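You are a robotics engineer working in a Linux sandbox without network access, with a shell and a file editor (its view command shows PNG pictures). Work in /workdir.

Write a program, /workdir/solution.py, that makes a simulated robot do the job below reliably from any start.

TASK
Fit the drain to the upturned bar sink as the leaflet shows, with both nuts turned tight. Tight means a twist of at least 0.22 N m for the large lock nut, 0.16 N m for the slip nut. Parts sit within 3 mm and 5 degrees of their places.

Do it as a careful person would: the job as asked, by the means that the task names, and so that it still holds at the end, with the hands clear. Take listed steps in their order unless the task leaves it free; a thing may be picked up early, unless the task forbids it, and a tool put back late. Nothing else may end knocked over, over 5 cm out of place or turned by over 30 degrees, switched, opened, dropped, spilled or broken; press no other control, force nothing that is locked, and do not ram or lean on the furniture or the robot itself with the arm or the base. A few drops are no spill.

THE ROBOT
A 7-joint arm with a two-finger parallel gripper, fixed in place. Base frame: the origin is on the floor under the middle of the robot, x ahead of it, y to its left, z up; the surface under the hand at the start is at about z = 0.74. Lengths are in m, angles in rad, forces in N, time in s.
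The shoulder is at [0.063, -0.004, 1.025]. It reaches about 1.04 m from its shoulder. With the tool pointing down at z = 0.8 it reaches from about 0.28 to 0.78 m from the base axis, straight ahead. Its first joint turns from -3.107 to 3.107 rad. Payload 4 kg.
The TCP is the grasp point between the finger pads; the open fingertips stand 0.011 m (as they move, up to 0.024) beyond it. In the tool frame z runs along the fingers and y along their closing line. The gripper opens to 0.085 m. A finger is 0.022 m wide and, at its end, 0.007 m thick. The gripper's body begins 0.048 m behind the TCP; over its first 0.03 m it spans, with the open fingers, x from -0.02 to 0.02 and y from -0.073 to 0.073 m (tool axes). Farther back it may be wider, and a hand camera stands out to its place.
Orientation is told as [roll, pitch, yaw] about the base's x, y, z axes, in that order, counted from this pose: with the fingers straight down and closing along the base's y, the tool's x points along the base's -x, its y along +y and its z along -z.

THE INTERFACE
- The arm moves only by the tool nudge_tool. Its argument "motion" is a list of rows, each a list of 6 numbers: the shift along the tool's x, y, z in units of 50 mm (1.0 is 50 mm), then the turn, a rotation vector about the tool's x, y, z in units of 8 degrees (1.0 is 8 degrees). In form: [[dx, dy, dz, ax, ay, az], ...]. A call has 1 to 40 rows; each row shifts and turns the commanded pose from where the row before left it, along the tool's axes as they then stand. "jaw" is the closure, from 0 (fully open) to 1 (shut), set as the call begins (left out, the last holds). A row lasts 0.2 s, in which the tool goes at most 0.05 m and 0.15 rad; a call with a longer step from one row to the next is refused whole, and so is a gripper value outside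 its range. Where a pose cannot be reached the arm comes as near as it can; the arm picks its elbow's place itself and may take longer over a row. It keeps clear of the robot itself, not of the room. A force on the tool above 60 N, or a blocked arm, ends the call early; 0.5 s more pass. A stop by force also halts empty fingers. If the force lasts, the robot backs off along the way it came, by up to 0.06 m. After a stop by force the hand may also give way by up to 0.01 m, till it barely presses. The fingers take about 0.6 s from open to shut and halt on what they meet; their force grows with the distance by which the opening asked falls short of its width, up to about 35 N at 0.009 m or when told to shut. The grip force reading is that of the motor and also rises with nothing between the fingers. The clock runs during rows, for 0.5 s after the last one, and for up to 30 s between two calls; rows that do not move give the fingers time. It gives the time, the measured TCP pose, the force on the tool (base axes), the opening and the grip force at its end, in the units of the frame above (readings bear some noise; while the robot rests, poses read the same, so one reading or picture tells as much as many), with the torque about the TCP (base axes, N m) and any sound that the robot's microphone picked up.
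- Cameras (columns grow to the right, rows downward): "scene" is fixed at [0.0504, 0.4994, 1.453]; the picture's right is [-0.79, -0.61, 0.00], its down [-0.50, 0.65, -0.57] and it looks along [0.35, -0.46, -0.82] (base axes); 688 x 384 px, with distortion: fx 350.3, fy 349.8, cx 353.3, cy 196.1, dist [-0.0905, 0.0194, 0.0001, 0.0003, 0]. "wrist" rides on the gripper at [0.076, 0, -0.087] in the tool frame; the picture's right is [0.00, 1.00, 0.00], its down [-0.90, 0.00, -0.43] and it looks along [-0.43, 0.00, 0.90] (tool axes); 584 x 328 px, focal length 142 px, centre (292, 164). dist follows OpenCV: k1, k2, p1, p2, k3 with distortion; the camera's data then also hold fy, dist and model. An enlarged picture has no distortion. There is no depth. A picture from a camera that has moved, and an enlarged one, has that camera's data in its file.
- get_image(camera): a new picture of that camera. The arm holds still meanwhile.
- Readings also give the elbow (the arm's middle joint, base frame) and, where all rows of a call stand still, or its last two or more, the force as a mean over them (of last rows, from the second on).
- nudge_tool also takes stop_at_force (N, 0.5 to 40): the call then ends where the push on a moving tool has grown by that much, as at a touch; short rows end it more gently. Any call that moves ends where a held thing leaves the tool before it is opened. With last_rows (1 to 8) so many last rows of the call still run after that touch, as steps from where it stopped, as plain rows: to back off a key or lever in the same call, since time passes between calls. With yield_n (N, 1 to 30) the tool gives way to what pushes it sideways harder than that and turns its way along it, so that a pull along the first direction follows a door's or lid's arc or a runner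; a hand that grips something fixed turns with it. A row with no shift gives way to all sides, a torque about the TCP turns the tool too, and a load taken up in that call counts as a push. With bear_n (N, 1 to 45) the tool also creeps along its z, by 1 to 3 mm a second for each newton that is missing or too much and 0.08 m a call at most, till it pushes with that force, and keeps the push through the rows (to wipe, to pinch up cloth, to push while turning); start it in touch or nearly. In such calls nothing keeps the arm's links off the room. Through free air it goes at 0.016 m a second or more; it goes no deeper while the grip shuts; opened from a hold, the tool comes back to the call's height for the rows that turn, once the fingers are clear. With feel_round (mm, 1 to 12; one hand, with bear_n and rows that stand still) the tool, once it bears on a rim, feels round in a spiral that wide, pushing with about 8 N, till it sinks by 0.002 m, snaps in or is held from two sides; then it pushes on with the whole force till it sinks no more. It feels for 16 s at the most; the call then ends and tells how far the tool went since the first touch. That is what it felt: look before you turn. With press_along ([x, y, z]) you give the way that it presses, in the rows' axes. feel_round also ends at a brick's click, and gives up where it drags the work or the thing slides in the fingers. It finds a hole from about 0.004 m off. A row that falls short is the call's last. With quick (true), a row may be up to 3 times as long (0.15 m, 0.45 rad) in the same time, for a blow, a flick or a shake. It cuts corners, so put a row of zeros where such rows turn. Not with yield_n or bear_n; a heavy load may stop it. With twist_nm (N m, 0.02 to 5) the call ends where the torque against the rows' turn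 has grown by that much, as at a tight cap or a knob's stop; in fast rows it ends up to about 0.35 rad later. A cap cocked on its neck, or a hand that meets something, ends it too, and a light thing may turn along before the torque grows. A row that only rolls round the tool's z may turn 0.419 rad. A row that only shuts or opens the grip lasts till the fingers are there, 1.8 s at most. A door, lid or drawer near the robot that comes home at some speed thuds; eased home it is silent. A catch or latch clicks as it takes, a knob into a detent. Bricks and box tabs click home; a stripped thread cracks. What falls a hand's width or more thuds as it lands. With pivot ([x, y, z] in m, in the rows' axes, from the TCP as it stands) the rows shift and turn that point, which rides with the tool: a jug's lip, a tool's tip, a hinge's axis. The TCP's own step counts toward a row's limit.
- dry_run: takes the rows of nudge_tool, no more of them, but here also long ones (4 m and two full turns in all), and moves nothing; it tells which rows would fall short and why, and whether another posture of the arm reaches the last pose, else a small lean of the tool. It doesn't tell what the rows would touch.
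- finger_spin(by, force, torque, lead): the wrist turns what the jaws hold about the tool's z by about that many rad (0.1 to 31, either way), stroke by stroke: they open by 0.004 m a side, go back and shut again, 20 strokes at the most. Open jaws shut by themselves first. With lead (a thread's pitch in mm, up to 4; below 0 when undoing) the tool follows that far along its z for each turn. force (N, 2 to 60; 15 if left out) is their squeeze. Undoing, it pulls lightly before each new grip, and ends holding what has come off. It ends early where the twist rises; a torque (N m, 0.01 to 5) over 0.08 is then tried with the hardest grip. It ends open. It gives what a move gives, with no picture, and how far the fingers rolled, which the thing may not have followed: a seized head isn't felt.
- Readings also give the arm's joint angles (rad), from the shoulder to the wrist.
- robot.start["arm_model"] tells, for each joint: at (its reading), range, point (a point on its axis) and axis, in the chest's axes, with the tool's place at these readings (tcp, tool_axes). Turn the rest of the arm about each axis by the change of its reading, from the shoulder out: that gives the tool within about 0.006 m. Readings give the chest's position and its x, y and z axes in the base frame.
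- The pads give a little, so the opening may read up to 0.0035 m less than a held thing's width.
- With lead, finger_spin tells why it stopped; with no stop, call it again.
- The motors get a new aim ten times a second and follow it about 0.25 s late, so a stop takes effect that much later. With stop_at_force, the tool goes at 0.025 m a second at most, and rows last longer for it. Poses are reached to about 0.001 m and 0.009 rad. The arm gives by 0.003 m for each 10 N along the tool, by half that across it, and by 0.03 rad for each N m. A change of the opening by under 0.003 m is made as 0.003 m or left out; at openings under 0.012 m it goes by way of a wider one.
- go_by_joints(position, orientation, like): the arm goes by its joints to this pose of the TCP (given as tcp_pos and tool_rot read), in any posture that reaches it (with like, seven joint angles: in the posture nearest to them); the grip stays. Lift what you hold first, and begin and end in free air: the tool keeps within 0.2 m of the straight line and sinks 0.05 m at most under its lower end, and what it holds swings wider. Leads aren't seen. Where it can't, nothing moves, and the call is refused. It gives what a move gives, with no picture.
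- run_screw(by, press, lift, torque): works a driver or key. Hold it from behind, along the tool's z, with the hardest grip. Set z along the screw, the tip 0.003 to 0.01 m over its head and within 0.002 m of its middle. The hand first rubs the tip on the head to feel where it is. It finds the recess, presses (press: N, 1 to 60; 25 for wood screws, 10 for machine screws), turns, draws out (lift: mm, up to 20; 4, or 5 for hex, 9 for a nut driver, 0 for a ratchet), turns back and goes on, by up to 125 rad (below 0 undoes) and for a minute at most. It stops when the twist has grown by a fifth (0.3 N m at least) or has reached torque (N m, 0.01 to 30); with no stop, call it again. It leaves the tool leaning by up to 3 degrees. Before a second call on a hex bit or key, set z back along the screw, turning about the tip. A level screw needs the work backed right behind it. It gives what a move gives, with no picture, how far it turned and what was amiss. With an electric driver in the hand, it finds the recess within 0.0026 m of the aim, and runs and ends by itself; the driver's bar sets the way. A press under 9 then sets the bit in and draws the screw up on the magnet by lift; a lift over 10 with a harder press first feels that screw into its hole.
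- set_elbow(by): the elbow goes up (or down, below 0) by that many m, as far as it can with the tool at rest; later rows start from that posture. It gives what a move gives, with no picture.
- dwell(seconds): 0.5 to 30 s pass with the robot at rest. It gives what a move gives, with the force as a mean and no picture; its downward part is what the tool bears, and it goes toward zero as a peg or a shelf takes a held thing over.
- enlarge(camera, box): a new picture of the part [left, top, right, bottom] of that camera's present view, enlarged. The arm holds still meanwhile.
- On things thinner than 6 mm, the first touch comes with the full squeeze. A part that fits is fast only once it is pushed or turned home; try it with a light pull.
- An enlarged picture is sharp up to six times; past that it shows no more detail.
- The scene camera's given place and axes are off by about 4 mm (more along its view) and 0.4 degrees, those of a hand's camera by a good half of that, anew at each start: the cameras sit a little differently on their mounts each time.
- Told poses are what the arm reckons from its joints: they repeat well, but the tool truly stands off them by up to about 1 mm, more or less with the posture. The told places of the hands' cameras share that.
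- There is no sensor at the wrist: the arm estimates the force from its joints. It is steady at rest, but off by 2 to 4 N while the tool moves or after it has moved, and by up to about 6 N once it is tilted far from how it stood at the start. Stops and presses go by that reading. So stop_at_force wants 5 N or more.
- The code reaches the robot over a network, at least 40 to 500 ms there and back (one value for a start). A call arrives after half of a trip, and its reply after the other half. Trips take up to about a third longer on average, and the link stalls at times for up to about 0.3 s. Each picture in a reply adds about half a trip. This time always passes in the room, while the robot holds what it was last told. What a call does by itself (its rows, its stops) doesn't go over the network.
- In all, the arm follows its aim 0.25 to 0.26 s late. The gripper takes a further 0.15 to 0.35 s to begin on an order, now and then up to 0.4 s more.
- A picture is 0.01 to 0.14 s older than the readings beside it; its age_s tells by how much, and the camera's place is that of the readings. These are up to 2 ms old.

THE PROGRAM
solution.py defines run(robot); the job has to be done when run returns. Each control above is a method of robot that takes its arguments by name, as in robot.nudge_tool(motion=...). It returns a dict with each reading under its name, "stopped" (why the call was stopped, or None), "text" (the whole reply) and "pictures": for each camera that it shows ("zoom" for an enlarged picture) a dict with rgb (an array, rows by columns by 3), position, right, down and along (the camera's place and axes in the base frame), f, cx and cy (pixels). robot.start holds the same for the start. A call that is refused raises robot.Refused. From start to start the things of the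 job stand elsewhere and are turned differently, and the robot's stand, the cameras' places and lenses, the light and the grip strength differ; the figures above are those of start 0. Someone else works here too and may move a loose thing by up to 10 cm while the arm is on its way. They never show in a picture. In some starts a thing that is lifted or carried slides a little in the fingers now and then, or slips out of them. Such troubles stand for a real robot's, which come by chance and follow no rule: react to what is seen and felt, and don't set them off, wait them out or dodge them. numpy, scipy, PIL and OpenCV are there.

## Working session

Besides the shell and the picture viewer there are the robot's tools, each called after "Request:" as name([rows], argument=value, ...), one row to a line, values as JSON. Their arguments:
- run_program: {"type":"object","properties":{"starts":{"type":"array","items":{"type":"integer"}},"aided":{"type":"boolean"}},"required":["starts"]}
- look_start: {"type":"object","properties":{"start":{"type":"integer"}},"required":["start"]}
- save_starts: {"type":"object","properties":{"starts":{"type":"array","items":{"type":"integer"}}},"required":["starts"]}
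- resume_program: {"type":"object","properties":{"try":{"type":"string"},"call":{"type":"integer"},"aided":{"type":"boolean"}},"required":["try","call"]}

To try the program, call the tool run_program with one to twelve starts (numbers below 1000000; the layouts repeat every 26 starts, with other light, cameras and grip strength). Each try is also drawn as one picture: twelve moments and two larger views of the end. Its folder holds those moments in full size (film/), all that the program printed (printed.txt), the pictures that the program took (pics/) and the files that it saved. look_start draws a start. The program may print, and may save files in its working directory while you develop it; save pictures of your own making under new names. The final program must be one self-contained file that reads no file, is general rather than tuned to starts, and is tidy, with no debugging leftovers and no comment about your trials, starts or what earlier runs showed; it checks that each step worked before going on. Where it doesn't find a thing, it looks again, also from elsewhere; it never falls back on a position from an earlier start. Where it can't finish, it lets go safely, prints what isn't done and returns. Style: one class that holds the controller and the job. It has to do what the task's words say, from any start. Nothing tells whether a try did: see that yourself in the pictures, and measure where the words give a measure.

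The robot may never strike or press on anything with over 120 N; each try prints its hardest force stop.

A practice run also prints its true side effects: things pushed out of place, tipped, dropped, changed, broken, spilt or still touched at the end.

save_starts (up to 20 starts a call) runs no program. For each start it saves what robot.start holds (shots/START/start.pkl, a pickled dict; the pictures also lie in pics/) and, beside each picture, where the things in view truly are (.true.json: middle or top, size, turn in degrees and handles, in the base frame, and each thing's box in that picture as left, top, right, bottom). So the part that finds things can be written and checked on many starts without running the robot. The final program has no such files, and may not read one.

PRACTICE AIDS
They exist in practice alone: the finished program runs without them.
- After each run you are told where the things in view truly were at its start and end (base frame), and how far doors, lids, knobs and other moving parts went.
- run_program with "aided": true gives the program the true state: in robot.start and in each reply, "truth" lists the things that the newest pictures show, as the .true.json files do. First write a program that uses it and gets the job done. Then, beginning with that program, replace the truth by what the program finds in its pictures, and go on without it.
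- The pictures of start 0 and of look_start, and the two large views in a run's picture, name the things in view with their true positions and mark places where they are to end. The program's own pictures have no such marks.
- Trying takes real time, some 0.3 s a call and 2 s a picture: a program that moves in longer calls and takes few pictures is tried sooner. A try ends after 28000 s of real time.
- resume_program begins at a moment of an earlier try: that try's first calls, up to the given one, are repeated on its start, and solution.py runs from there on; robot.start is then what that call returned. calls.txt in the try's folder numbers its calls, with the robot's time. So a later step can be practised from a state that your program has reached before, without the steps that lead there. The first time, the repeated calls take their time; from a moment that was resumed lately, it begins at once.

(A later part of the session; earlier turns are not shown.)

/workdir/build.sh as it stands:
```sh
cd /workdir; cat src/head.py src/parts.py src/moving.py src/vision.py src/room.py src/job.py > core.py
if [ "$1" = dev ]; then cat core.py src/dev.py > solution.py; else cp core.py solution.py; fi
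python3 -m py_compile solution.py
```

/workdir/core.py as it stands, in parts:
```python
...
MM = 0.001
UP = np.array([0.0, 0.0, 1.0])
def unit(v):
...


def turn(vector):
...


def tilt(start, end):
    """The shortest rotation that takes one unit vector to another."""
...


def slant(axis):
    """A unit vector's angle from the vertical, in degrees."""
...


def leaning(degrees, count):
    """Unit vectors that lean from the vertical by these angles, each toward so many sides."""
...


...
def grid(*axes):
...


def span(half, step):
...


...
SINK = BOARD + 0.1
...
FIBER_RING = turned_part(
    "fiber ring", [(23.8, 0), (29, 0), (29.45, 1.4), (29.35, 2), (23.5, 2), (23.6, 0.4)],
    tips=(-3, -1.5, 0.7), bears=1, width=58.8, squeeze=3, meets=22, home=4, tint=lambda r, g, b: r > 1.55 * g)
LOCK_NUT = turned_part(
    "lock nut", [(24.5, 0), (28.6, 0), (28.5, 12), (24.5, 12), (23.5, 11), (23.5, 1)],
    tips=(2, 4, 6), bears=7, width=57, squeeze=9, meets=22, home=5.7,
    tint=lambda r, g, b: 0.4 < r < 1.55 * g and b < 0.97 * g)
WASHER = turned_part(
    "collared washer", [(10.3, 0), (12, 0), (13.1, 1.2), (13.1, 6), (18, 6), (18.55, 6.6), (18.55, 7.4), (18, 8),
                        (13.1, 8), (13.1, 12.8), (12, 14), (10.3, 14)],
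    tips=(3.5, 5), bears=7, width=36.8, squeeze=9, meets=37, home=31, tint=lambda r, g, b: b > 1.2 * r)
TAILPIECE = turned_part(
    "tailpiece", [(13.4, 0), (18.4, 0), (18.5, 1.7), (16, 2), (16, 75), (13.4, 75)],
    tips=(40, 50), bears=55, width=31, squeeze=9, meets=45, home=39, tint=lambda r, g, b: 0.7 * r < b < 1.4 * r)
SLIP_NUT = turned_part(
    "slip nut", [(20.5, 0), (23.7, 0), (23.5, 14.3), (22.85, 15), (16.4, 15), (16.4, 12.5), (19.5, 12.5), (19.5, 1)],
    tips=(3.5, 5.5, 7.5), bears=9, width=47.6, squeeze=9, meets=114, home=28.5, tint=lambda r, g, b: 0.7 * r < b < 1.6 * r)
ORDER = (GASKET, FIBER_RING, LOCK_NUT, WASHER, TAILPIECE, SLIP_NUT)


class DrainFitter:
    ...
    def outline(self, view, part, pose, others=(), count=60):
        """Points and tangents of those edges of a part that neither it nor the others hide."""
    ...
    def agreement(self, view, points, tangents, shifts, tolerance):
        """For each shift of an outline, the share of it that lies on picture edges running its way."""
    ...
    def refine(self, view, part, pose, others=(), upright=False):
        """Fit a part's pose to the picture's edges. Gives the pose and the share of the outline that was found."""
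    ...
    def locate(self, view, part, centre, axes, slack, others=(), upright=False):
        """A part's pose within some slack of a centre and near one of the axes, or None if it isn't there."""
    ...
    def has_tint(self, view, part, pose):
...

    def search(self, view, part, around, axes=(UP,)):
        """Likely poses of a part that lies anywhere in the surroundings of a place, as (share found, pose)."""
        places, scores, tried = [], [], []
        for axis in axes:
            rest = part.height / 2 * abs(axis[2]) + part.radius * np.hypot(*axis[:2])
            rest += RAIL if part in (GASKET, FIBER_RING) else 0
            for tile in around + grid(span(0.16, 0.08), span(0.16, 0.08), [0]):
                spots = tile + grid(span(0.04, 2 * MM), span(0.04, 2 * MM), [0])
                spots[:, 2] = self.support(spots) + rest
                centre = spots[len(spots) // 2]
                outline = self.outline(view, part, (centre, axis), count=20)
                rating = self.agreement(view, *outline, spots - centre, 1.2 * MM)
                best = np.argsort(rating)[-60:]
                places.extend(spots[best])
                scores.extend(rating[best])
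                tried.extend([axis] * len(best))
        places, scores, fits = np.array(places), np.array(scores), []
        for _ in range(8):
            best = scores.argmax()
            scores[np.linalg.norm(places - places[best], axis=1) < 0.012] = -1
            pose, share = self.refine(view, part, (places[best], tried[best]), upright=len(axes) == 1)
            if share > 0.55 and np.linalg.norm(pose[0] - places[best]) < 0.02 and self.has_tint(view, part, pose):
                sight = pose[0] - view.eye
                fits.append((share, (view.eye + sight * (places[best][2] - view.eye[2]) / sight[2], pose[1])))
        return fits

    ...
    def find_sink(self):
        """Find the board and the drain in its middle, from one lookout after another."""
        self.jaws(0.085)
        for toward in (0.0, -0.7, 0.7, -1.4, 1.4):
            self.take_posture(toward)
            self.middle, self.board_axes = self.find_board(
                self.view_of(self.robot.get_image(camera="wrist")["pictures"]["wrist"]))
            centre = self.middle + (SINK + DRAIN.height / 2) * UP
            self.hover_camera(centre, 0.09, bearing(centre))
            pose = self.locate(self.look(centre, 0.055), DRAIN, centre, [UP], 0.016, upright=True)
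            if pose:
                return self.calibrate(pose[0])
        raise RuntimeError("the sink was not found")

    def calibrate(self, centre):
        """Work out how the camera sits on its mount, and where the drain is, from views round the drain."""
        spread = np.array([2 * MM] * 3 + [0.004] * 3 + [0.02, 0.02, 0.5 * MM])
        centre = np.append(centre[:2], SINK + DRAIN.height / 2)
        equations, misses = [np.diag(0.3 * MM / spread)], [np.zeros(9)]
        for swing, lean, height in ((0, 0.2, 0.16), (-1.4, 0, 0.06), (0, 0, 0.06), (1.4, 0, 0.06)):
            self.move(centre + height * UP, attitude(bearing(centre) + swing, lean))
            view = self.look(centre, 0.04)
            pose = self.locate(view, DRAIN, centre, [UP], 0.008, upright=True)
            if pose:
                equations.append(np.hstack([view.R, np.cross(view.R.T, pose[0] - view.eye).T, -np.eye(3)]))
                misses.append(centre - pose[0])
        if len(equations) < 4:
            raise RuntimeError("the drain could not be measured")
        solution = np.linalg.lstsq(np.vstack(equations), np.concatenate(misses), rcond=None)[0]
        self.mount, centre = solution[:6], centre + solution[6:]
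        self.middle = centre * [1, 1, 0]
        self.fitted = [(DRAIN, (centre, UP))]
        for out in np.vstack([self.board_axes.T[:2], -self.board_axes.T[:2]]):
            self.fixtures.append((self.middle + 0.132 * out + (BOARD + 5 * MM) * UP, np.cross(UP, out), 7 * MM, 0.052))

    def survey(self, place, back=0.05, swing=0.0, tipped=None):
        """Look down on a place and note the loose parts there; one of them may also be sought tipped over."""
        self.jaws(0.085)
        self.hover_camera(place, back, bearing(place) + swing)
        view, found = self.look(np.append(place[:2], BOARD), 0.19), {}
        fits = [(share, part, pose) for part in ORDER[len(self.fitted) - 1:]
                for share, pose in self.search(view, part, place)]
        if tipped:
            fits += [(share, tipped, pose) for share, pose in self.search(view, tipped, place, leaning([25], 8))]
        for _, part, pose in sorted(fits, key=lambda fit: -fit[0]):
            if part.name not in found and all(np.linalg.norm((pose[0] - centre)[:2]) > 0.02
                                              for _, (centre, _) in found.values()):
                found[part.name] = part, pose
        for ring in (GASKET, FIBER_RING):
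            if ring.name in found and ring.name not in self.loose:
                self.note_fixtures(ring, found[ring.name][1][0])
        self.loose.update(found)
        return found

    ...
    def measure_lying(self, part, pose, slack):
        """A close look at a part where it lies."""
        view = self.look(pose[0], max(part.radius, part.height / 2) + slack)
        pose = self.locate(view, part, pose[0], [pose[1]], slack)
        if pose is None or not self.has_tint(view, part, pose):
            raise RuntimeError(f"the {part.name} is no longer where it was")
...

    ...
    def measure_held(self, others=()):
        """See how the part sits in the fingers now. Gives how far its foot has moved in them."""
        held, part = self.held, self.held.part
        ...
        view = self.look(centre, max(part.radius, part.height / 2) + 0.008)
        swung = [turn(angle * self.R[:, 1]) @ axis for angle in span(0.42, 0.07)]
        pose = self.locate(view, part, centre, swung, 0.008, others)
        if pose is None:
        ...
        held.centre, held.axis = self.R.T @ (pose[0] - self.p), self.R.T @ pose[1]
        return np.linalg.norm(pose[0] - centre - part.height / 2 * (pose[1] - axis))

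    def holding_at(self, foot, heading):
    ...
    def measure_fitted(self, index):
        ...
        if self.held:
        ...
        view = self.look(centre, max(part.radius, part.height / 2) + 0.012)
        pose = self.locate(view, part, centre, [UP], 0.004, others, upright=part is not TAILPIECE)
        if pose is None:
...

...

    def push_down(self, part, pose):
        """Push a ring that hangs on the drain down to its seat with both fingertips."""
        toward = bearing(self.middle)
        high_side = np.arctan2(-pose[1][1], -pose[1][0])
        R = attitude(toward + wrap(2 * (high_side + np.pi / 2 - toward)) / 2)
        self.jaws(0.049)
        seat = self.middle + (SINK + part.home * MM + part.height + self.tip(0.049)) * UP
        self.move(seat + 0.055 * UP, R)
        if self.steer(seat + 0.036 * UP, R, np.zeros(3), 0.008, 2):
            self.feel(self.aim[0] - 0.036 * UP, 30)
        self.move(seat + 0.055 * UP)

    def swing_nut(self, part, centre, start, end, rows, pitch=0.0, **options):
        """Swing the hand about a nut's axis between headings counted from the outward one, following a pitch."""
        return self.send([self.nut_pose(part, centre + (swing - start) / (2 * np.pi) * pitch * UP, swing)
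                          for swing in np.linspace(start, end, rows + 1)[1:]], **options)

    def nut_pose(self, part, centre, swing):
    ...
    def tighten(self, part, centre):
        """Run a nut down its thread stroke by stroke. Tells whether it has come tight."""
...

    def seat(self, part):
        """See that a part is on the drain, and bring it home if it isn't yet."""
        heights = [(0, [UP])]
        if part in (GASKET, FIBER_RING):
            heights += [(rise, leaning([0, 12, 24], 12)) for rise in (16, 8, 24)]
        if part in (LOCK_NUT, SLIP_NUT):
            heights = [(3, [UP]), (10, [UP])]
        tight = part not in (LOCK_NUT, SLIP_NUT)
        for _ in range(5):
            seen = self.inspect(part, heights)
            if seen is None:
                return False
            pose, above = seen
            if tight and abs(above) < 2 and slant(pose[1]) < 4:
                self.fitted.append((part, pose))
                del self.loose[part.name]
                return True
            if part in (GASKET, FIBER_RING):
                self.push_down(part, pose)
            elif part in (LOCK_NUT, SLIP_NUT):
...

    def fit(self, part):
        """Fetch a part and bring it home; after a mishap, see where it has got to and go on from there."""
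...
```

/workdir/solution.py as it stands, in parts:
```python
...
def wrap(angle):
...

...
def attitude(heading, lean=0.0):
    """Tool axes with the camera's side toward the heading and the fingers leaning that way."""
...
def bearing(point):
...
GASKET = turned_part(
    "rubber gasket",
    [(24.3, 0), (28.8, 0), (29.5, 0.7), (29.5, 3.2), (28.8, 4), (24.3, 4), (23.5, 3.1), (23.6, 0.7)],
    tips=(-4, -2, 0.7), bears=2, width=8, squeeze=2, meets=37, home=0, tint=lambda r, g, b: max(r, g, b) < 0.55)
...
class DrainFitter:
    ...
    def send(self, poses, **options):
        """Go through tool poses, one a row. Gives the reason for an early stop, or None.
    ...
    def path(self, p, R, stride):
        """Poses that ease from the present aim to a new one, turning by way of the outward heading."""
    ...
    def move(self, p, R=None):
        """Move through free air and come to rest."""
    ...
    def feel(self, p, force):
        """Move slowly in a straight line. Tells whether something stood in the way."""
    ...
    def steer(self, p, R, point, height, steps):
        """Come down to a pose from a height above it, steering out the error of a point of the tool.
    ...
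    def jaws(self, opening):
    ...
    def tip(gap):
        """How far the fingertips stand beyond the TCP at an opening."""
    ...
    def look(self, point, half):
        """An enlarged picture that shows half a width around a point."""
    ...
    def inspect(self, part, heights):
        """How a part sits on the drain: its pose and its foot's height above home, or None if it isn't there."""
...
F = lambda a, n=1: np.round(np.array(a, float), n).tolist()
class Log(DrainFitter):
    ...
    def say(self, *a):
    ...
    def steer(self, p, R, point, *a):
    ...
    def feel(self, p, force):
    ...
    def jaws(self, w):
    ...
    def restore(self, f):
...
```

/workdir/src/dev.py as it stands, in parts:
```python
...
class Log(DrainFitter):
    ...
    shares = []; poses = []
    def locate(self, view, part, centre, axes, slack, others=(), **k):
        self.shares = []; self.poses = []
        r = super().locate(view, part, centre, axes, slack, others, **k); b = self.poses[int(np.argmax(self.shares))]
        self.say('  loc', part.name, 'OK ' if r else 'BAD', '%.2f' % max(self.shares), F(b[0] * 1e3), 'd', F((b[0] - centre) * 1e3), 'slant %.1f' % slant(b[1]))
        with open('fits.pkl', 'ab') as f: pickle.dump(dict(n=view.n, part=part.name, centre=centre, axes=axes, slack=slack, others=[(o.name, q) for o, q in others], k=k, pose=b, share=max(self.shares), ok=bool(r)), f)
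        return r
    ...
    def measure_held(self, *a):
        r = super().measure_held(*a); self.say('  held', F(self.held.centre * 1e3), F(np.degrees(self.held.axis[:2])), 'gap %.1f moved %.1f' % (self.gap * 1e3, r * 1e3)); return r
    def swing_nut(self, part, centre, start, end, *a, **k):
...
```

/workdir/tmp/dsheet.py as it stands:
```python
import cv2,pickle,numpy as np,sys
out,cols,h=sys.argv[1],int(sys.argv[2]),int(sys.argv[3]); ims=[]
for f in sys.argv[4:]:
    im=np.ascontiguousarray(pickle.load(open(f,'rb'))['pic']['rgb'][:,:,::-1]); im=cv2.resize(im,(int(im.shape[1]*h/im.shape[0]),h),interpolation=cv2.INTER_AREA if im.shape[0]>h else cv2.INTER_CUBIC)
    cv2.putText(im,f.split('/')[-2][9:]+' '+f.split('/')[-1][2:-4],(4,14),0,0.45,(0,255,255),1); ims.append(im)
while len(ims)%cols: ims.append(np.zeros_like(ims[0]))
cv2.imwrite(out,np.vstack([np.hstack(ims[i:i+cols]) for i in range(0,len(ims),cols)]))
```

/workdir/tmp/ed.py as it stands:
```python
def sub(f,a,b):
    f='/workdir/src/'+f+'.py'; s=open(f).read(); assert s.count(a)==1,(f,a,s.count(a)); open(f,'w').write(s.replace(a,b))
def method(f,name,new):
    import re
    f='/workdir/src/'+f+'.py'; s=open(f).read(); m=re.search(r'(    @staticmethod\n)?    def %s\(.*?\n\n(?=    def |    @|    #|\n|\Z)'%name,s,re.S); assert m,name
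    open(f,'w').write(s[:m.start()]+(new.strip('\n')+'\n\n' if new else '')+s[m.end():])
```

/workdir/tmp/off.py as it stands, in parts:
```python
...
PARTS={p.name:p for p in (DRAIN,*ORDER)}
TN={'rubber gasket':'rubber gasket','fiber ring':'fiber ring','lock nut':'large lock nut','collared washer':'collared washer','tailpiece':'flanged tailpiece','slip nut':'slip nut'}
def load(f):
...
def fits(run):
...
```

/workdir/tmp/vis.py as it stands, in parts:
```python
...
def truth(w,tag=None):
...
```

```bash
cd /workdir; cat > tmp/t.py <<'EOF'
from off import *
import multiprocessing as mp
def job(a):
    run,f=a
    o,w=load('%s/v_%03d.pkl'%(run,f['n'])); part=PARTS[f['part']]; others=[(PARTS[n],q) for n,q in f['others']]
    home=o.middle+(SINK+part.home*MM+part.height/2)*UP
    out='%s %3d %s truth %s |'%(run[5:],f['n'],part.name[:3],w.truth[TN[part.name]]['centre'][2])
    for h,axes in [(0,[UP])]+[(r,leaning([0,12,24],12)) for r in (7,15,23)]:
        sh=[]; ref=o.refine
        def spy(*a,**k):
            r=ref(*a,**k); sh.append(r); return r
        o.refine=spy; o.locate(w,part,home+h*MM*UP,axes,0.005,others); del o.refine
        pose,s=max(sh,key=lambda x:x[1])
        out+=' %.2f z%5.1f s%2.0f r%.0f %s|'%(s,(pose[0][2]-home[2])*1e3,slant(pose[1]),np.linalg.norm((pose[0]-home)[:2])*1e3,'T' if o.has_tint(w,part,pose) else '-')
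    return out
jobs=[]
for run in sorted(glob.glob('runs/02[46]_*')):
    seen=set()
    for f in fits(run):
        if f['part'] in('rubber gasket','fiber ring') and f['slack']==0.005 and f['n'] not in seen: seen.add(f['n']); jobs.append((run,f))
cv2.setNumThreads(1)
with mp.Pool() as p:
    for r in sorted(p.map(job,jobs),key=lambda s:s.split()[2]): print(r)
EOF
nproc; time python3 tmp/t.py
```

```text
2
024_start26  91 fib truth 0.859 | 0.84 z -0.6 s 1 r1 T| 0.85 z -0.6 s 1 r1 T| 0.58 z  9.1 s12 r3 T| 0.36 z 18.6 s26 r3 T|
024_start40  91 fib truth 0.859 | 0.76 z -0.5 s 0 r0 T| 0.76 z -0.5 s 0 r0 T| 0.78 z -0.5 s 0 r0 T| 0.48 z 15.3 s11 r5 T|
024_start43 111 fib truth 0.859 | 0.69 z -1.2 s 2 r1 T| 0.72 z -1.1 s 1 r1 T| 0.74 z -1.0 s 1 r1 T| 0.37 z -1.1 s26 r7 -|
026_start53  99 fib truth 0.859 | 0.82 z -0.7 s 1 r1 T| 0.83 z -0.7 s 1 r1 T| 0.58 z  5.1 s 7 r2 T| 0.29 z 20.7 s28 r3 -|
026_start54  91 fib truth 0.859 | 0.75 z -0.5 s 0 r1 T| 0.76 z -0.4 s 1 r1 T| 0.55 z  6.2 s21 r1 T| 0.44 z 21.4 s18 r6 T|
026_start56 111 fib truth 0.859 | 0.70 z -0.2 s 0 r0 T| 0.71 z -0.1 s 0 r0 T| 0.73 z -0.2 s 0 r0 T| 0.47 z 13.6 s21 r3 T|
026_start60 188 fib truth 0.859 | 0.80 z  0.1 s 0 r2 T| 0.81 z  0.1 s 0 r2 T| 0.76 z  0.8 s 2 r2 T| 0.44 z 22.8 s25 r6 T|
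026_start61 109 fib truth 0.859 | 0.75 z  0.2 s 1 r1 T| 0.75 z  0.2 s 1 r1 T| 0.58 z  9.4 s13 r2 T| 0.38 z 16.3 s23 r2 -|
026_start62 131 fib truth 0.859 | 0.86 z -0.1 s 1 r1 T| 0.86 z -0.1 s 1 r1 T| 0.59 z  8.2 s 8 r3 T| 0.32 z 10.4 s 5 r3 -|
026_start63 127 fib truth 0.859 | 0.71 z -0.8 s 1 r1 T| 0.72 z -0.8 s 1 r1 T| 0.53 z  6.7 s13 r2 T| 0.42 z 11.4 s21 r0 T|
026_start66  90 fib truth 0.859 | 0.76 z -0.3 s 0 r0 T| 0.76 z -0.3 s 0 r0 T| 0.58 z  4.7 s 5 r1 T| 0.45 z 17.2 s16 r4 T|
026_start67  91 fib truth 0.859 | 0.78 z -1.2 s 1 r0 T| 0.78 z -1.2 s 1 r0 T| 0.54 z  5.3 s14 r2 T| 0.36 z 16.3 s27 r2 -|
026_start68  91 fib truth 0.859 | 0.78 z -0.4 s 0 r0 T| 0.79 z -0.4 s 0 r0 T| 0.80 z -0.4 s 0 r0 T| 0.53 z 10.3 s15 r2 T|
026_start71 175 fib truth 0.859 | 0.82 z -0.9 s 0 r1 T| 0.83 z -0.9 s 0 r1 T| 0.57 z  5.9 s10 r2 T| 0.34 z 16.3 s 9 r2 -|
026_start77 100 fib truth 0.859 | 0.76 z -0.6 s 0 r1 T| 0.77 z -0.6 s 0 r1 T| 0.58 z  4.8 s10 r2 T| 0.32 z 19.1 s24 r2 -|
024_start26  56 rub truth 0.856 | 0.48 z -0.1 s 3 r1 T| 0.50 z -0.2 s 6 r1 T| 0.41 z 11.3 s17 r3 T| 0.36 z 10.0 s22 r0 T|
024_start40  56 rub truth 0.856 | 0.55 z  0.2 s 3 r1 T| 0.58 z  0.1 s 5 r1 T| 0.58 z  0.7 s 4 r1 T| 0.42 z 16.4 s20 r4 T|
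024_start43  76 rub truth 0.856 | 0.57 z  0.2 s 4 r1 T| 0.57 z  0.2 s 4 r1 T| 0.58 z  0.5 s 4 r1 T| 0.43 z 16.5 s25 r4 T|
026_start53  55 rub truth 0.856 | 0.58 z  0.2 s 5 r1 T| 0.59 z  0.2 s 5 r1 T| 0.59 z  1.0 s 6 r1 T| 0.36 z 11.2 s19 r0 -|
026_start53  64 rub truth 0.856 | 0.57 z -0.0 s 3 r1 T| 0.58 z -0.0 s 3 r1 T| 0.54 z  1.5 s 7 r1 T| 0.45 z 14.0 s20 r3 T|
026_start54  56 rub truth 0.856 | 0.45 z -0.7 s 3 r1 T| 0.45 z -0.6 s 5 r1 T| 0.41 z 10.0 s15 r3 T| 0.36 z 15.7 s23 r2 T|
026_start56  55 rub truth 0.856 | 0.53 z  0.0 s 6 r1 T| 0.53 z  0.0 s 6 r1 T| 0.54 z  0.0 s 6 r1 T| 0.37 z 17.4 s24 r2 -|
026_start56  64 rub truth 0.856 | 0.54 z  0.1 s 2 r1 T| 0.55 z  0.1 s 2 r1 T| 0.53 z  0.3 s 4 r1 T| 0.31 z 12.6 s20 r1 -|
026_start60  56 rub truth 0.87 | 0.45 z  3.5 s11 r4 T| 0.68 z 14.7 s17 r0 T| 0.69 z 14.7 s17 r0 T| 0.70 z 14.7 s17 r0 T|
026_start60  70 rub truth 0.87 | 0.22 z -2.5 s 3 r6 T| 0.76 z 14.9 s17 r0 T| 0.76 z 14.9 s17 r0 T| 0.76 z 14.9 s17 r0 T|
026_start60  84 rub truth 0.87 | 0.31 z -1.3 s 6 r6 T| 0.67 z 14.7 s16 r1 T| 0.67 z 14.7 s16 r1 T| 0.57 z 16.5 s16 r1 T|
026_start60  93 rub truth 0.872 | 0.28 z -1.0 s 5 r6 T| 0.72 z 15.8 s19 r2 T| 0.72 z 15.8 s19 r2 T| 0.73 z 15.8 s19 r2 T|
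026_start60 107 rub truth 0.87 | 0.30 z  1.9 s 7 r5 T| 0.68 z 14.6 s17 r2 T| 0.68 z 14.6 s17 r2 T| 0.49 z 16.6 s15 r2 T|
026_start60 121 rub truth 0.87 | 0.30 z  3.3 s 8 r4 T| 0.69 z 14.6 s17 r2 T| 0.69 z 14.6 s17 r2 T| 0.50 z 17.0 s14 r2 T|
026_start60 130 rub truth 0.871 | 0.28 z  1.5 s 6 r5 T| 0.69 z 15.8 s19 r2 T| 0.70 z 15.8 s19 r2 T| 0.71 z 15.8 s19 r2 T|
026_start60 144 rub truth 0.87 | 0.30 z  2.5 s 8 r5 T| 0.67 z 14.5 s17 r2 T| 0.68 z 14.5 s17 r2 T| 0.50 z 16.5 s15 r2 T|
026_start60 153 rub truth 0.856 | 0.56 z  0.6 s 1 r1 T| 0.56 z  0.6 s 1 r1 T| 0.55 z  1.5 s 3 r1 T| 0.33 z 18.2 s26 r4 T|
026_start61  56 rub truth 0.871 | 0.30 z  5.4 s 4 r1 T| 0.67 z 15.4 s24 r2 T| 0.67 z 15.4 s24 r2 T| 0.68 z 15.4 s24 r2 T|
026_start61  65 rub truth 0.856 | 0.53 z -0.1 s 5 r1 T| 0.53 z -0.1 s 5 r1 T| 0.55 z  0.2 s 4 r1 T| 0.36 z 14.6 s22 r1 -|
026_start61  74 rub truth 0.856 | 0.51 z -0.2 s 3 r1 T| 0.52 z -0.2 s 3 r1 T| 0.52 z  0.4 s 3 r1 T| 0.36 z 10.6 s18 r1 -|
026_start62  55 rub truth 0.872 | 0.57 z  6.7 s17 r2 T| 0.66 z 14.3 s23 r1 T| 0.69 z 16.2 s25 r1 T| 0.70 z 16.2 s25 r1 T|
026_start62  64 rub truth 0.87 | 0.24 z  4.9 s18 r5 T| 0.62 z 14.6 s26 r1 T| 0.62 z 14.7 s26 r1 T| 0.62 z 14.7 s26 r1 T|
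026_start62  73 rub truth 0.87 | 0.42 z  5.1 s13 r2 T| 0.60 z 14.4 s15 r1 T| 0.60 z 14.4 s15 r1 T| 0.61 z 14.4 s15 r1 T|
026_start62  87 rub truth 0.87 | 0.45 z 11.3 s13 r0 T| 0.55 z 14.1 s16 r1 T| 0.57 z 14.1 s16 r1 T| 0.56 z 14.1 s16 r1 T|
026_start62  96 rub truth 0.856 | 0.44 z -0.0 s 2 r0 T| 0.44 z -0.0 s 2 r0 T| 0.34 z 11.2 s16 r3 T| 0.33 z 18.1 s23 r5 T|
026_start63  83 rub truth 0.856 | 0.52 z -0.3 s 5 r1 T| 0.53 z -0.3 s 5 r1 T| 0.46 z  3.0 s11 r1 T| 0.36 z 19.7 s23 r3 -|
026_start63  92 rub truth 0.856 | 0.50 z -0.6 s 4 r1 T| 0.50 z -0.5 s 4 r1 T| 0.41 z  7.2 s12 r1 T| 0.33 z 13.6 s21 r1 -|
026_start66  55 rub truth 0.856 | 0.54 z  0.0 s 3 r1 T| 0.56 z  0.4 s 5 r1 T| 0.51 z  2.9 s 8 r0 T| 0.44 z 15.6 s21 r3 T|
026_start67  56 rub truth 0.856 | 0.59 z -0.5 s 3 r0 T| 0.60 z -0.6 s 3 r0 T| 0.57 z -0.2 s 4 r0 T| 0.36 z 11.2 s20 r0 T|
026_start68  56 rub truth 0.856 | 0.50 z  0.2 s 3 r0 T| 0.50 z  0.2 s 3 r0 T| 0.51 z  0.0 s 5 r0 T| 0.41 z 15.0 s19 r4 T|
026_start71  56 rub truth 0.856 | 0.59 z -0.4 s 5 r1 T| 0.61 z -0.5 s 6 r1 T| 0.62 z -0.4 s 6 r1 T| 0.41 z 18.4 s22 r3 -|
026_start71  65 rub truth 0.856 | 0.58 z -0.6 s 5 r1 T| 0.58 z -0.6 s 5 r1 T| 0.54 z  3.0 s13 r1 T| 0.38 z 23.2 s23 r6 T|
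026_start71  74 rub truth 0.856 | 0.55 z -0.4 s 5 r1 T| 0.56 z -0.4 s 5 r1 T| 0.53 z  1.4 s10 r1 T| 0.38 z 24.4 s22 r7 -|
026_start71  83 rub truth 0.856 | 0.58 z -0.9 s 5 r1 T| 0.58 z -0.9 s 5 r1 T| 0.48 z  7.1 s12 r2 T| 0.37 z 14.3 s22 r2 -|
026_start71  92 rub truth 0.856 | 0.57 z -0.5 s 5 r1 T| 0.57 z -0.5 s 5 r1 T| 0.53 z  1.3 s 8 r1 T| 0.38 z 22.6 s22 r6 T|
026_start71 104 rub truth 0.856 | 0.60 z -0.6 s 5 r1 T| 0.60 z -0.6 s 5 r1 T| 0.60 z -0.4 s 5 r1 T| 0.41 z 22.6 s21 r6 T|
026_start71 113 rub truth 0.856 | 0.57 z -0.7 s 5 r1 T| 0.58 z -0.7 s 5 r1 T| 0.48 z  5.1 s16 r1 T| 0.35 z 27.1 s25 r8 T|
026_start71 122 rub truth 0.856 | 0.58 z -0.7 s 5 r0 T| 0.58 z -0.7 s 5 r0 T| 0.56 z  2.4 s11 r1 T| 0.38 z 22.8 s22 r7 T|
026_start71 131 rub truth 0.856 | 0.57 z -0.7 s 5 r0 T| 0.57 z -0.7 s 5 r0 T| 0.50 z  4.7 s12 r1 T| 0.37 z 24.0 s22 r7 -|
026_start71 140 rub truth 0.856 | 0.56 z -0.1 s 2 r1 T| 0.57 z -0.1 s 2 r1 T| 0.54 z  3.4 s14 r1 T| 0.36 z 24.1 s22 r7 -|
026_start77  56 rub truth 0.856 | 0.52 z  0.0 s 4 r0 T| 0.53 z  0.0 s 4 r0 T| 0.47 z  3.9 s 8 r0 T| 0.39 z 14.7 s20 r1 -|
026_start77  65 rub truth 0.856 | 0.53 z  0.2 s 2 r0 T| 0.53 z  0.1 s 2 r0 T| 0.43 z  5.0 s 8 r1 T| 0.37 z 12.5 s20 r1 -|
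real	0m34.644s
user	0m52.806s
sys	0m9.989s
```

```bash
cd /workdir
ls runs/026_start6[12]/s_0*; cat > tmp/push1.py <<'EOF'

def run(robot):
    o = Log(robot); o.restore(STATE); o.aim = o.p, o.R
    part = GASKET
    heights = [(15, leaning([0, 12, 24], 12))]
    pose, above = o.inspect(part, heights)
    toward = bearing(o.middle)
    high_side = np.arctan2(-pose[1][1], -pose[1][0])
    R = attitude(toward + wrap(2 * (high_side + np.pi / 2 - toward)) / 2)
    def see():
        o.look(o.middle + 0.87 * UP, 0.045)
        o.say('z', F(o.p * 1e3), 'tips %.1f' % (1e3 * (o.p[2] - o.tip(o.gap))), o.truth['rubber gasket']['centre'], 'gap', o.gap, F(o.force))
    o.jaws(0.041)
    seat = o.middle + (SINK + part.home * MM + part.height + o.tip(0.049)) * UP
    press = o.middle + (SINK + 0.0205 + part.height + o.tip(0.041)) * UP
    o.move(seat + 0.055 * UP, R)
    o.steer(press + 0.012 * UP, R, np.zeros(3), 0.008, 2)
    see()
    o.feel(o.aim[0] - 0.012 * UP, 25)
    see()
    o.jaws(0.049)
    see()
    d = o.aim[0][2] - seat[2]
    for k in range(3):
        o.feel(o.aim[0] - d / 3 * UP, 25)
        see()
    o.jaws(0.07)
    o.send(o.path(seat + 0.055 * UP, R, 0.01))
    see()
EOF
mk() { ./build.sh dev; echo "STATE='/workdir/runs/$1'" >> solution.py; cat $2 >> solution.py; }; mk 026_start60/s_068.pkl tmp/push1.py
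cat > tmp/mk.sh <<'EOF'
cd /workdir; ./build.sh dev; echo "STATE='/workdir/runs/$1'" >> solution.py; cat $2 >> solution.py
EOF
chmod +x tmp/mk.sh
```

```text
runs/026_start61/s_022.pkl
runs/026_start61/s_054.pkl
runs/026_start61/s_074.pkl
runs/026_start62/s_021.pkl
runs/026_start62/s_053.pkl
runs/026_start62/s_085.pkl
runs/026_start62/s_096.pkl
```

Request:
resume_program(try="runs/026_start60", call=68, aided=true)

```text
start 60: the program ran to its end; ended at 163 s after 21 calls; force stops 0; side effects: none; picture: runs/028_start60/film.png
truly, at the start (base frame, m): rubber gasket middle [0.565, 0.015, 0.764], turned -90.0 degrees; fiber ring middle [0.655, 0.015, 0.763], turned -90.0 degrees; collared washer middle [0.572, -0.436, 0.761], turned -153.0 degrees; flanged tailpiece middle [0.785, -0.378, 0.791], turned 139.0 degrees; large lock nut middle [0.777, -0.016, 0.76], turned -35.0 degrees; slip nut middle [0.655, -0.415, 0.761], turned -90.0 degrees
truly, at the end (base frame, m): rubber gasket middle [0.655, -0.2, 0.856], turned -114.0 degrees; fiber ring middle [0.655, 0.015, 0.763], turned -90.0 degrees; collared washer middle [0.572, -0.436, 0.761], turned -153.0 degrees; flanged tailpiece middle [0.785, -0.378, 0.791], turned 139.0 degrees; large lock nut middle [0.777, -0.016, 0.76], turned -35.0 degrees; slip nut middle [0.655, -0.415, 0.761], turned -90.0 degrees; upturned bar sink middle [0.655, -0.2, 0.822], turned -90.0 degrees; sink drain board middle [0.655, -0.2, 0.752], turned -90.0 degrees; leaflet middle [0.932, -0.208, 0.873], turned -91.0 degrees
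```

```bash
cd /workdir; cat runs/028_start60/log.txt | cut -c1-200; python3 tmp/dsheet.py tmp/a.png 3 330 $(ls runs/028_start60/v_*.pkl | tail -7); tmp/mk.sh 026_start62/s_053.pkl tmp/push1.py
```

```text
  2   139   loc rubber gasket OK  0.75 [654.5, -200.8, 871.0] d [-0.7, -0.1, -0.0] slant 17.2
  3   141   jaws 41 -> 40.9 Mz -0.19
  7   149   steer err [-0.72, 0.77, 0.26] F [-1.7, 1.7, -0.9]
  8   149 z [654.5, -199.9, 913.0] tips 890.7 [0.654, -0.2, 0.87] gap 0.0409 [-1.7, 1.7, -0.9]
  9   152   feel False off [-1.19, -0.56, 0.61] F [-1.8, 1.1, 1.3]
 10   152 z [654.8, -200.1, 902.5] tips 880.2 [0.654, -0.2, 0.87] gap 0.0409 [-1.8, 1.1, 1.3]
 11   154   jaws 49 -> 48.6 Mz -0.06
 12   154 z [654.6, -200.0, 901.6] tips 880.5 [0.654, -0.2, 0.87] gap 0.0486 [-1.4, 1.2, -0.8]
 13   156   feel False off [-1.29, -0.46, -0.98] F [-0.4, 0.3, -2.0]
 14   156 z [654.7, -200.0, 893.3] tips 872.2 [0.655, -0.2, 0.856] gap 0.0486 [-0.4, 0.3, -2.0]
 15   158   feel False off [-1.49, -0.56, -0.58] F [-0.9, 0.3, 0.0]
 16   158 z [654.5, -200.1, 886.1] tips 865.0 [0.655, -0.2, 0.856] gap 0.0486 [-0.9, 0.3, 0.0]
 17   160   feel False off [-1.09, -0.66, -0.28] F [-1.1, 0.8, 1.5]
 18   160 z [654.9, -200.2, 878.8] tips 857.7 [0.655, -0.2, 0.856] gap 0.0486 [-1.1, 0.8, 1.5]
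 19   161   jaws 70 -> 70.0 Mz -0.11
 21   163 z [654.2, -201.3, 933.5] tips 916.7 [0.655, -0.2, 0.856] gap 0.07 [-0.4, 1.8, -3.2]
```

View /workdir/tmp/a.png

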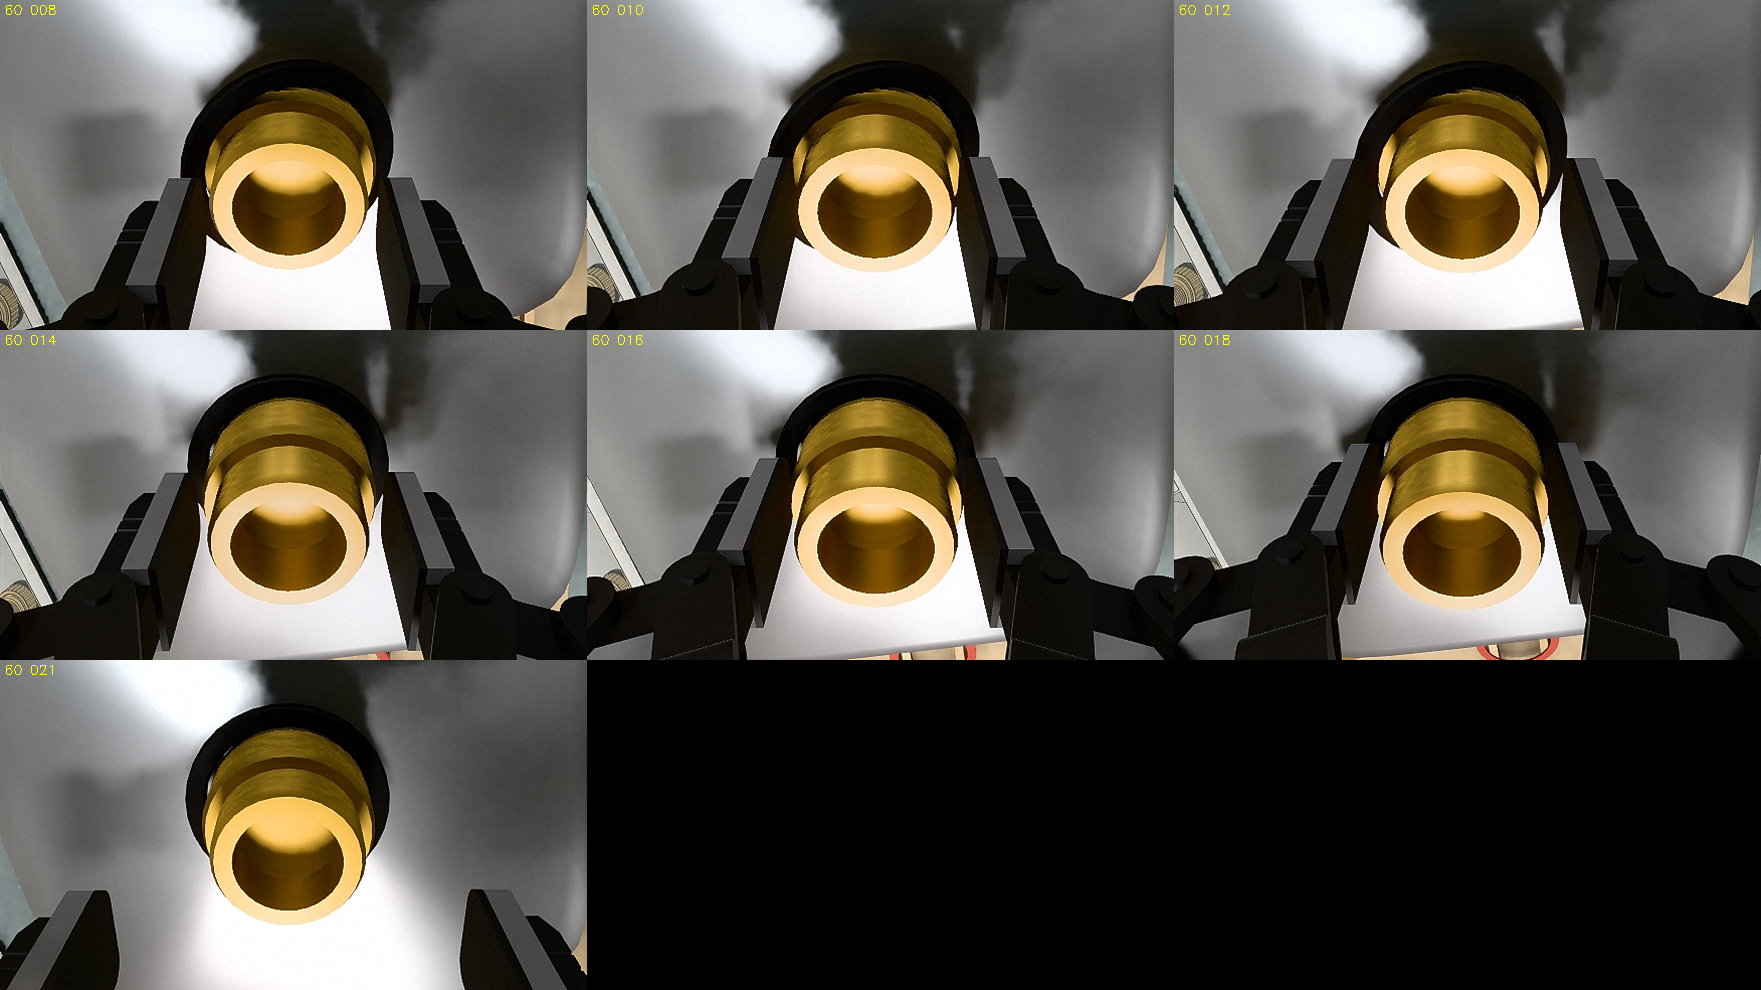

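Request:
resume_program(try="runs/026_start62", call=53, aided=true)

```text
start 62: the program ran to its end; ended at 129 s after 21 calls; force stops 0; side effects: none; picture: runs/029_start62/film.png
truly, at the start (base frame, m): rubber gasket middle [0.735, -0.015, 0.764], turned 90.0 degrees; fiber ring middle [0.645, -0.015, 0.763], turned 90.0 degrees; collared washer middle [0.552, 0.472, 0.761], turned 107.0 degrees; flanged tailpiece middle [0.555, 0.415, 0.791], turned 90.0 degrees; large lock nut middle [0.569, 0.017, 0.76], turned -176.0 degrees; slip nut middle [0.712, 0.413, 0.761], turned 84.0 degrees; leaflet middle [0.368, 0.212, 0.873], turned 90.0 degrees
truly, at the end (base frame, m): rubber gasket middle [0.645, 0.199, 0.856], turned 106.0 degrees; fiber ring middle [0.645, -0.015, 0.763], turned 90.0 degrees; collared washer middle [0.552, 0.472, 0.761], turned 107.0 degrees; flanged tailpiece middle [0.555, 0.415, 0.791], turned 90.0 degrees; large lock nut middle [0.569, 0.017, 0.76], turned -176.0 degrees; slip nut middle [0.712, 0.413, 0.761], turned 84.0 degrees; upturned bar sink middle [0.645, 0.199, 0.822], turned 90.0 degrees; sink drain board middle [0.645, 0.2, 0.752], turned 90.0 degrees; leaflet middle [0.368, 0.212, 0.873], turned 90.0 degrees
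```

```bash
cd /workdir; cat runs/029_start62/log.txt | cut -c1-200; cat > tmp/e.py <<'EOF'
from ed import *
method('vision','locate','''
    def locate(self, view, part, guesses, slack, others=(), upright=False):
        """A part's pose within some slack of the best of several guesses, or None if it isn't there."""
        sight = tilt(UP, unit(view.eye - guesses[0][0]))
        shifts = grid(span(slack, 0.7 * MM), span(slack, 0.7 * MM), span(slack, 4 * MM)) @ sight.T
        ranked = []
        for centre, axis in guesses:
            scores = self.agreement(view, *self.outline(view, part, (centre, axis), others, count=36), shifts, 0.5 * MM)
            ranked.append((scores.max(), (centre + shifts[scores.argmax()], axis)))
        ranked.sort(key=lambda entry: -entry[0])
        pose, share = max((self.refine(view, part, guess, others, upright) for _, guess in ranked[:6]),
                          key=lambda fit: fit[1])
        return pose if share > (0.36 if part is GASKET else 0.45) else None
''')
sub('job','DRAIN, centre, [UP], 0.016,','DRAIN, [(centre, UP)], 0.016,')
sub('job','DRAIN, centre, [UP], 0.008,','DRAIN, [(centre, UP)], 0.008,')
sub('job','self.locate(view, part, pose[0], [pose[1]], slack)','self.locate(view, part, [pose], slack)')
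sub('job','''        swung = [turn(angle * self.R[:, 1]) @ axis for angle in span(0.42, 0.07)]
        pose = self.locate(view, part, centre, swung, 0.008, others)''','''        swung = [(centre, turn(angle * self.R[:, 1]) @ axis) for angle in span(0.42, 0.07)]
        pose = self.locate(view, part, swung, 0.008, others)''')
sub('job','self.locate(view, part, centre, [UP], 0.004,','self.locate(view, part, [(centre, UP)], 0.004,')
method('job','inspect','''
    def inspect(self, part):
        """How a part sits on the drain: its pose and its height above home in mm, or None if it isn't there."""
        home = self.middle + (SINK + part.home * MM + part.height / 2) * UP
        top = max(home[2] + part.height / 2, *(pose[0][2] + thing.height / 2 for thing, pose in self.fitted))
        guesses = [(home + rise * MM * UP, UP) for rise in ((0, 5, 10) if part in NUTS else (0,))]
        if part in RINGS:
            guesses += [(home + rise * MM * UP, axis) for rise in (8, 15, 22) for axis in leaning([0, 12, 24], 12)]
        for swing in (0.0, 0.8):
            self.move(self.middle + (top + 0.035) * UP, attitude(bearing(self.middle) + swing))
            view = self.look(home + 0.008 * UP, max(part.radius, part.height / 2) + 0.014)
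            pose = self.locate(view, part, guesses, 0.005, self.fitted)
            if pose and self.has_tint(view, part, pose):
                return pose, (pose[0][2] - home[2]) / MM
        return None
''')
method('job','push_down','''
    def push_down(self, part, pose):
        """Press on a ring that hangs on the drain's shoulder, spread the fingers to draw it off, and push it home."""
        toward = bearing(self.middle)
        high_side = np.arctan2(-pose[1][1], -pose[1][0])
        R = attitude(toward + wrap(2 * (high_side + np.pi / 2 - toward)) / 2)
        press = self.middle + (SINK + 20 * MM + part.height + self.tip(0.041)) * UP
        seat = SINK + part.home * MM + part.height + self.tip(0.049)
        self.jaws(0.041)
        self.move(press + 0.03 * UP, R)
        if self.steer(press + 0.012 * UP, R, np.zeros(3), 0.008, 2):
            self.feel(self.aim[0] - 0.012 * UP, 25)
            self.jaws(0.049)
            self.feel(np.append(self.aim[0][:2], seat), 25)
        self.jaws(0.07)
        self.move(press + 0.03 * UP)
''')
method('job','seat','''
    def seat(self, part):
        """See that a part is on the drain, and bring it home if it isn't yet."""
        tight = part not in NUTS
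        for _ in range(5):
            seen = self.inspect(part)
            if seen is None:
                return False
            pose, above = seen
            if tight and abs(above) < 2 and slant(pose[1]) < (9 if part is GASKET else 4):
                self.fitted.append((part, pose))
                del self.loose[part.name]
                return True
            if part in RINGS:
                self.push_down(part, pose)
            elif part in NUTS:
                tight = self.tighten(part, pose[0])
        return False
''')
sub('parts','ORDER = (GASKET, FIBER_RING, LOCK_NUT, WASHER, TAILPIECE, SLIP_NUT)','ORDER = (GASKET, FIBER_RING, LOCK_NUT, WASHER, TAILPIECE, SLIP_NUT)\nRINGS, NUTS = (GASKET, FIBER_RING), (LOCK_NUT, SLIP_NUT)')
sub('vision','part in (GASKET, FIBER_RING)','part in RINGS')
sub('job','for ring in (GASKET, FIBER_RING)','for ring in RINGS')
sub('job','''        """See how the part sits in the fingers now. Gives how far its foot has moved in them."""''','''        """See how the part sits in the fingers now."""''')
sub('job','''        return np.linalg.norm(pose[0] - centre - part.height / 2 * (pose[1] - axis))\n''','')
sub('dev','def locate(self, view, part, centre, axes, slack, others=(), **k):','def locate(self, view, part, guesses, slack, others=(), **k):\n        centre = guesses[0][0]')
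sub('dev','super().locate(view, part, centre, axes, slack, others, **k)','super().locate(view, part, guesses, slack, others, **k)')
sub('dev','centre=centre, axes=axes,','centre=centre, guesses=guesses,')
sub('dev',"r = super().measure_held(*a); self.say","c = self.held.centre; super().measure_held(*a); r = np.linalg.norm(self.held.centre - c); self.say")
EOF
python3 tmp/e.py; cat > tmp/seat1.py <<'EOF'

def run(robot):
    o = Log(robot); o.restore(STATE); o.aim = o.p, o.R
    print(o.seat(ORDER[len(o.fitted) - 1]))
EOF
tmp/mk.sh 026_start62/s_053.pkl tmp/seat1.py
```

```text
  2   110   loc rubber gasket OK  0.67 [646.0, 201.0, 872.0] d [0.5, 1.5, 1.0] slant 24.5
  3   112   jaws 41 -> 41.2 Mz -0.23
  7   117   steer err [0.14, -0.7, 0.26] F [-0.7, 1.8, -0.3]
  8   117 z [645.6, 198.8, 913.0] tips 890.8 [0.645, 0.201, 0.872] gap 0.0412 [-0.7, 1.8, -0.3]
  9   120   feel False off [0.13, -0.18, 0.24] F [-0.7, 0.9, 0.1]
 10   120 z [646.0, 199.4, 901.1] tips 878.9 [0.645, 0.2, 0.87] gap 0.0412 [-0.7, 0.9, 0.1]
 11   121   jaws 49 -> 49.1 Mz -0.28
 12   121 z [645.8, 199.3, 900.8] tips 879.7 [0.645, 0.2, 0.87] gap 0.0491 [-1.2, 0.8, -0.6]
 13   123   feel False off [0.13, -0.48, 6.0] F [-1.8, 0.1, 7.4]
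 14   123 z [646.0, 199.1, 899.6] tips 878.7 [0.645, 0.2, 0.87] gap 0.05 [-1.8, 0.1, 7.4]
 15   124   feel False off [-0.07, -0.38, -0.0] F [-2.1, 0.6, -1.3]
 16   124 z [645.8, 199.2, 886.3] tips 865.2 [0.645, 0.199, 0.856] gap 0.0491 [-2.1, 0.6, -1.3]
 17   126   feel False off [0.03, -0.28, -0.3] F [-2.4, 0.9, -0.4]
 18   126 z [645.9, 199.3, 878.7] tips 857.7 [0.645, 0.199, 0.856] gap 0.0497 [-2.4, 0.9, -0.4]
 19   127   jaws 70 -> 70.4 Mz -0.22
 21   129 z [645.5, 199.2, 934.3] tips 917.7 [0.645, 0.199, 0.856] gap 0.0704 [-0.8, -1.0, -1.4]
```

Request:
resume_program(try="runs/026_start62", call=62, aided=true)

```text
start 62: the program ran to its end; ended at 143 s after 14 calls; force stops 0; side effects: none; picture: runs/030_start62/film.png
truly, at the start (base frame, m): rubber gasket middle [0.735, -0.015, 0.764], turned 90.0 degrees; fiber ring middle [0.645, -0.015, 0.763], turned 90.0 degrees; collared washer middle [0.552, 0.472, 0.761], turned 107.0 degrees; flanged tailpiece middle [0.555, 0.415, 0.791], turned 90.0 degrees; large lock nut middle [0.569, 0.017, 0.76], turned -176.0 degrees; slip nut middle [0.712, 0.413, 0.761], turned 84.0 degrees; leaflet middle [0.368, 0.212, 0.873], turned 90.0 degrees
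truly, at the end (base frame, m): rubber gasket middle [0.646, 0.199, 0.856], turned 109.0 degrees; fiber ring middle [0.645, -0.015, 0.763], turned 90.0 degrees; collared washer middle [0.552, 0.472, 0.761], turned 107.0 degrees; flanged tailpiece middle [0.555, 0.415, 0.791], turned 90.0 degrees; large lock nut middle [0.569, 0.017, 0.76], turned -176.0 degrees; slip nut middle [0.712, 0.413, 0.761], turned 84.0 degrees; upturned bar sink middle [0.645, 0.199, 0.822], turned 90.0 degrees; sink drain board middle [0.645, 0.2, 0.752], turned 90.0 degrees; leaflet middle [0.368, 0.212, 0.873], turned 90.0 degrees
True
```

Request:
resume_program(try="runs/026_start62", call=85, aided=true)

```text
start 62: the program ran to its end; ended at 186 s after 14 calls; force stops 0; side effects: none; picture: runs/031_start62/film.png
truly, at the start (base frame, m): rubber gasket middle [0.735, -0.015, 0.764], turned 90.0 degrees; fiber ring middle [0.645, -0.015, 0.763], turned 90.0 degrees; collared washer middle [0.552, 0.472, 0.761], turned 107.0 degrees; flanged tailpiece middle [0.555, 0.415, 0.791], turned 90.0 degrees; large lock nut middle [0.569, 0.017, 0.76], turned -176.0 degrees; slip nut middle [0.712, 0.413, 0.761], turned 84.0 degrees; leaflet middle [0.368, 0.212, 0.873], turned 90.0 degrees
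truly, at the end (base frame, m): rubber gasket middle [0.645, 0.199, 0.856], turned 110.0 degrees; fiber ring middle [0.645, -0.015, 0.763], turned 90.0 degrees; collared washer middle [0.552, 0.472, 0.761], turned 107.0 degrees; flanged tailpiece middle [0.555, 0.415, 0.791], turned 90.0 degrees; large lock nut middle [0.569, 0.017, 0.76], turned -176.0 degrees; slip nut middle [0.712, 0.413, 0.761], turned 84.0 degrees; upturned bar sink middle [0.645, 0.199, 0.822], turned 90.0 degrees; sink drain board middle [0.645, 0.2, 0.752], turned 90.0 degrees; leaflet middle [0.368, 0.212, 0.873], turned 90.0 degrees
True
```

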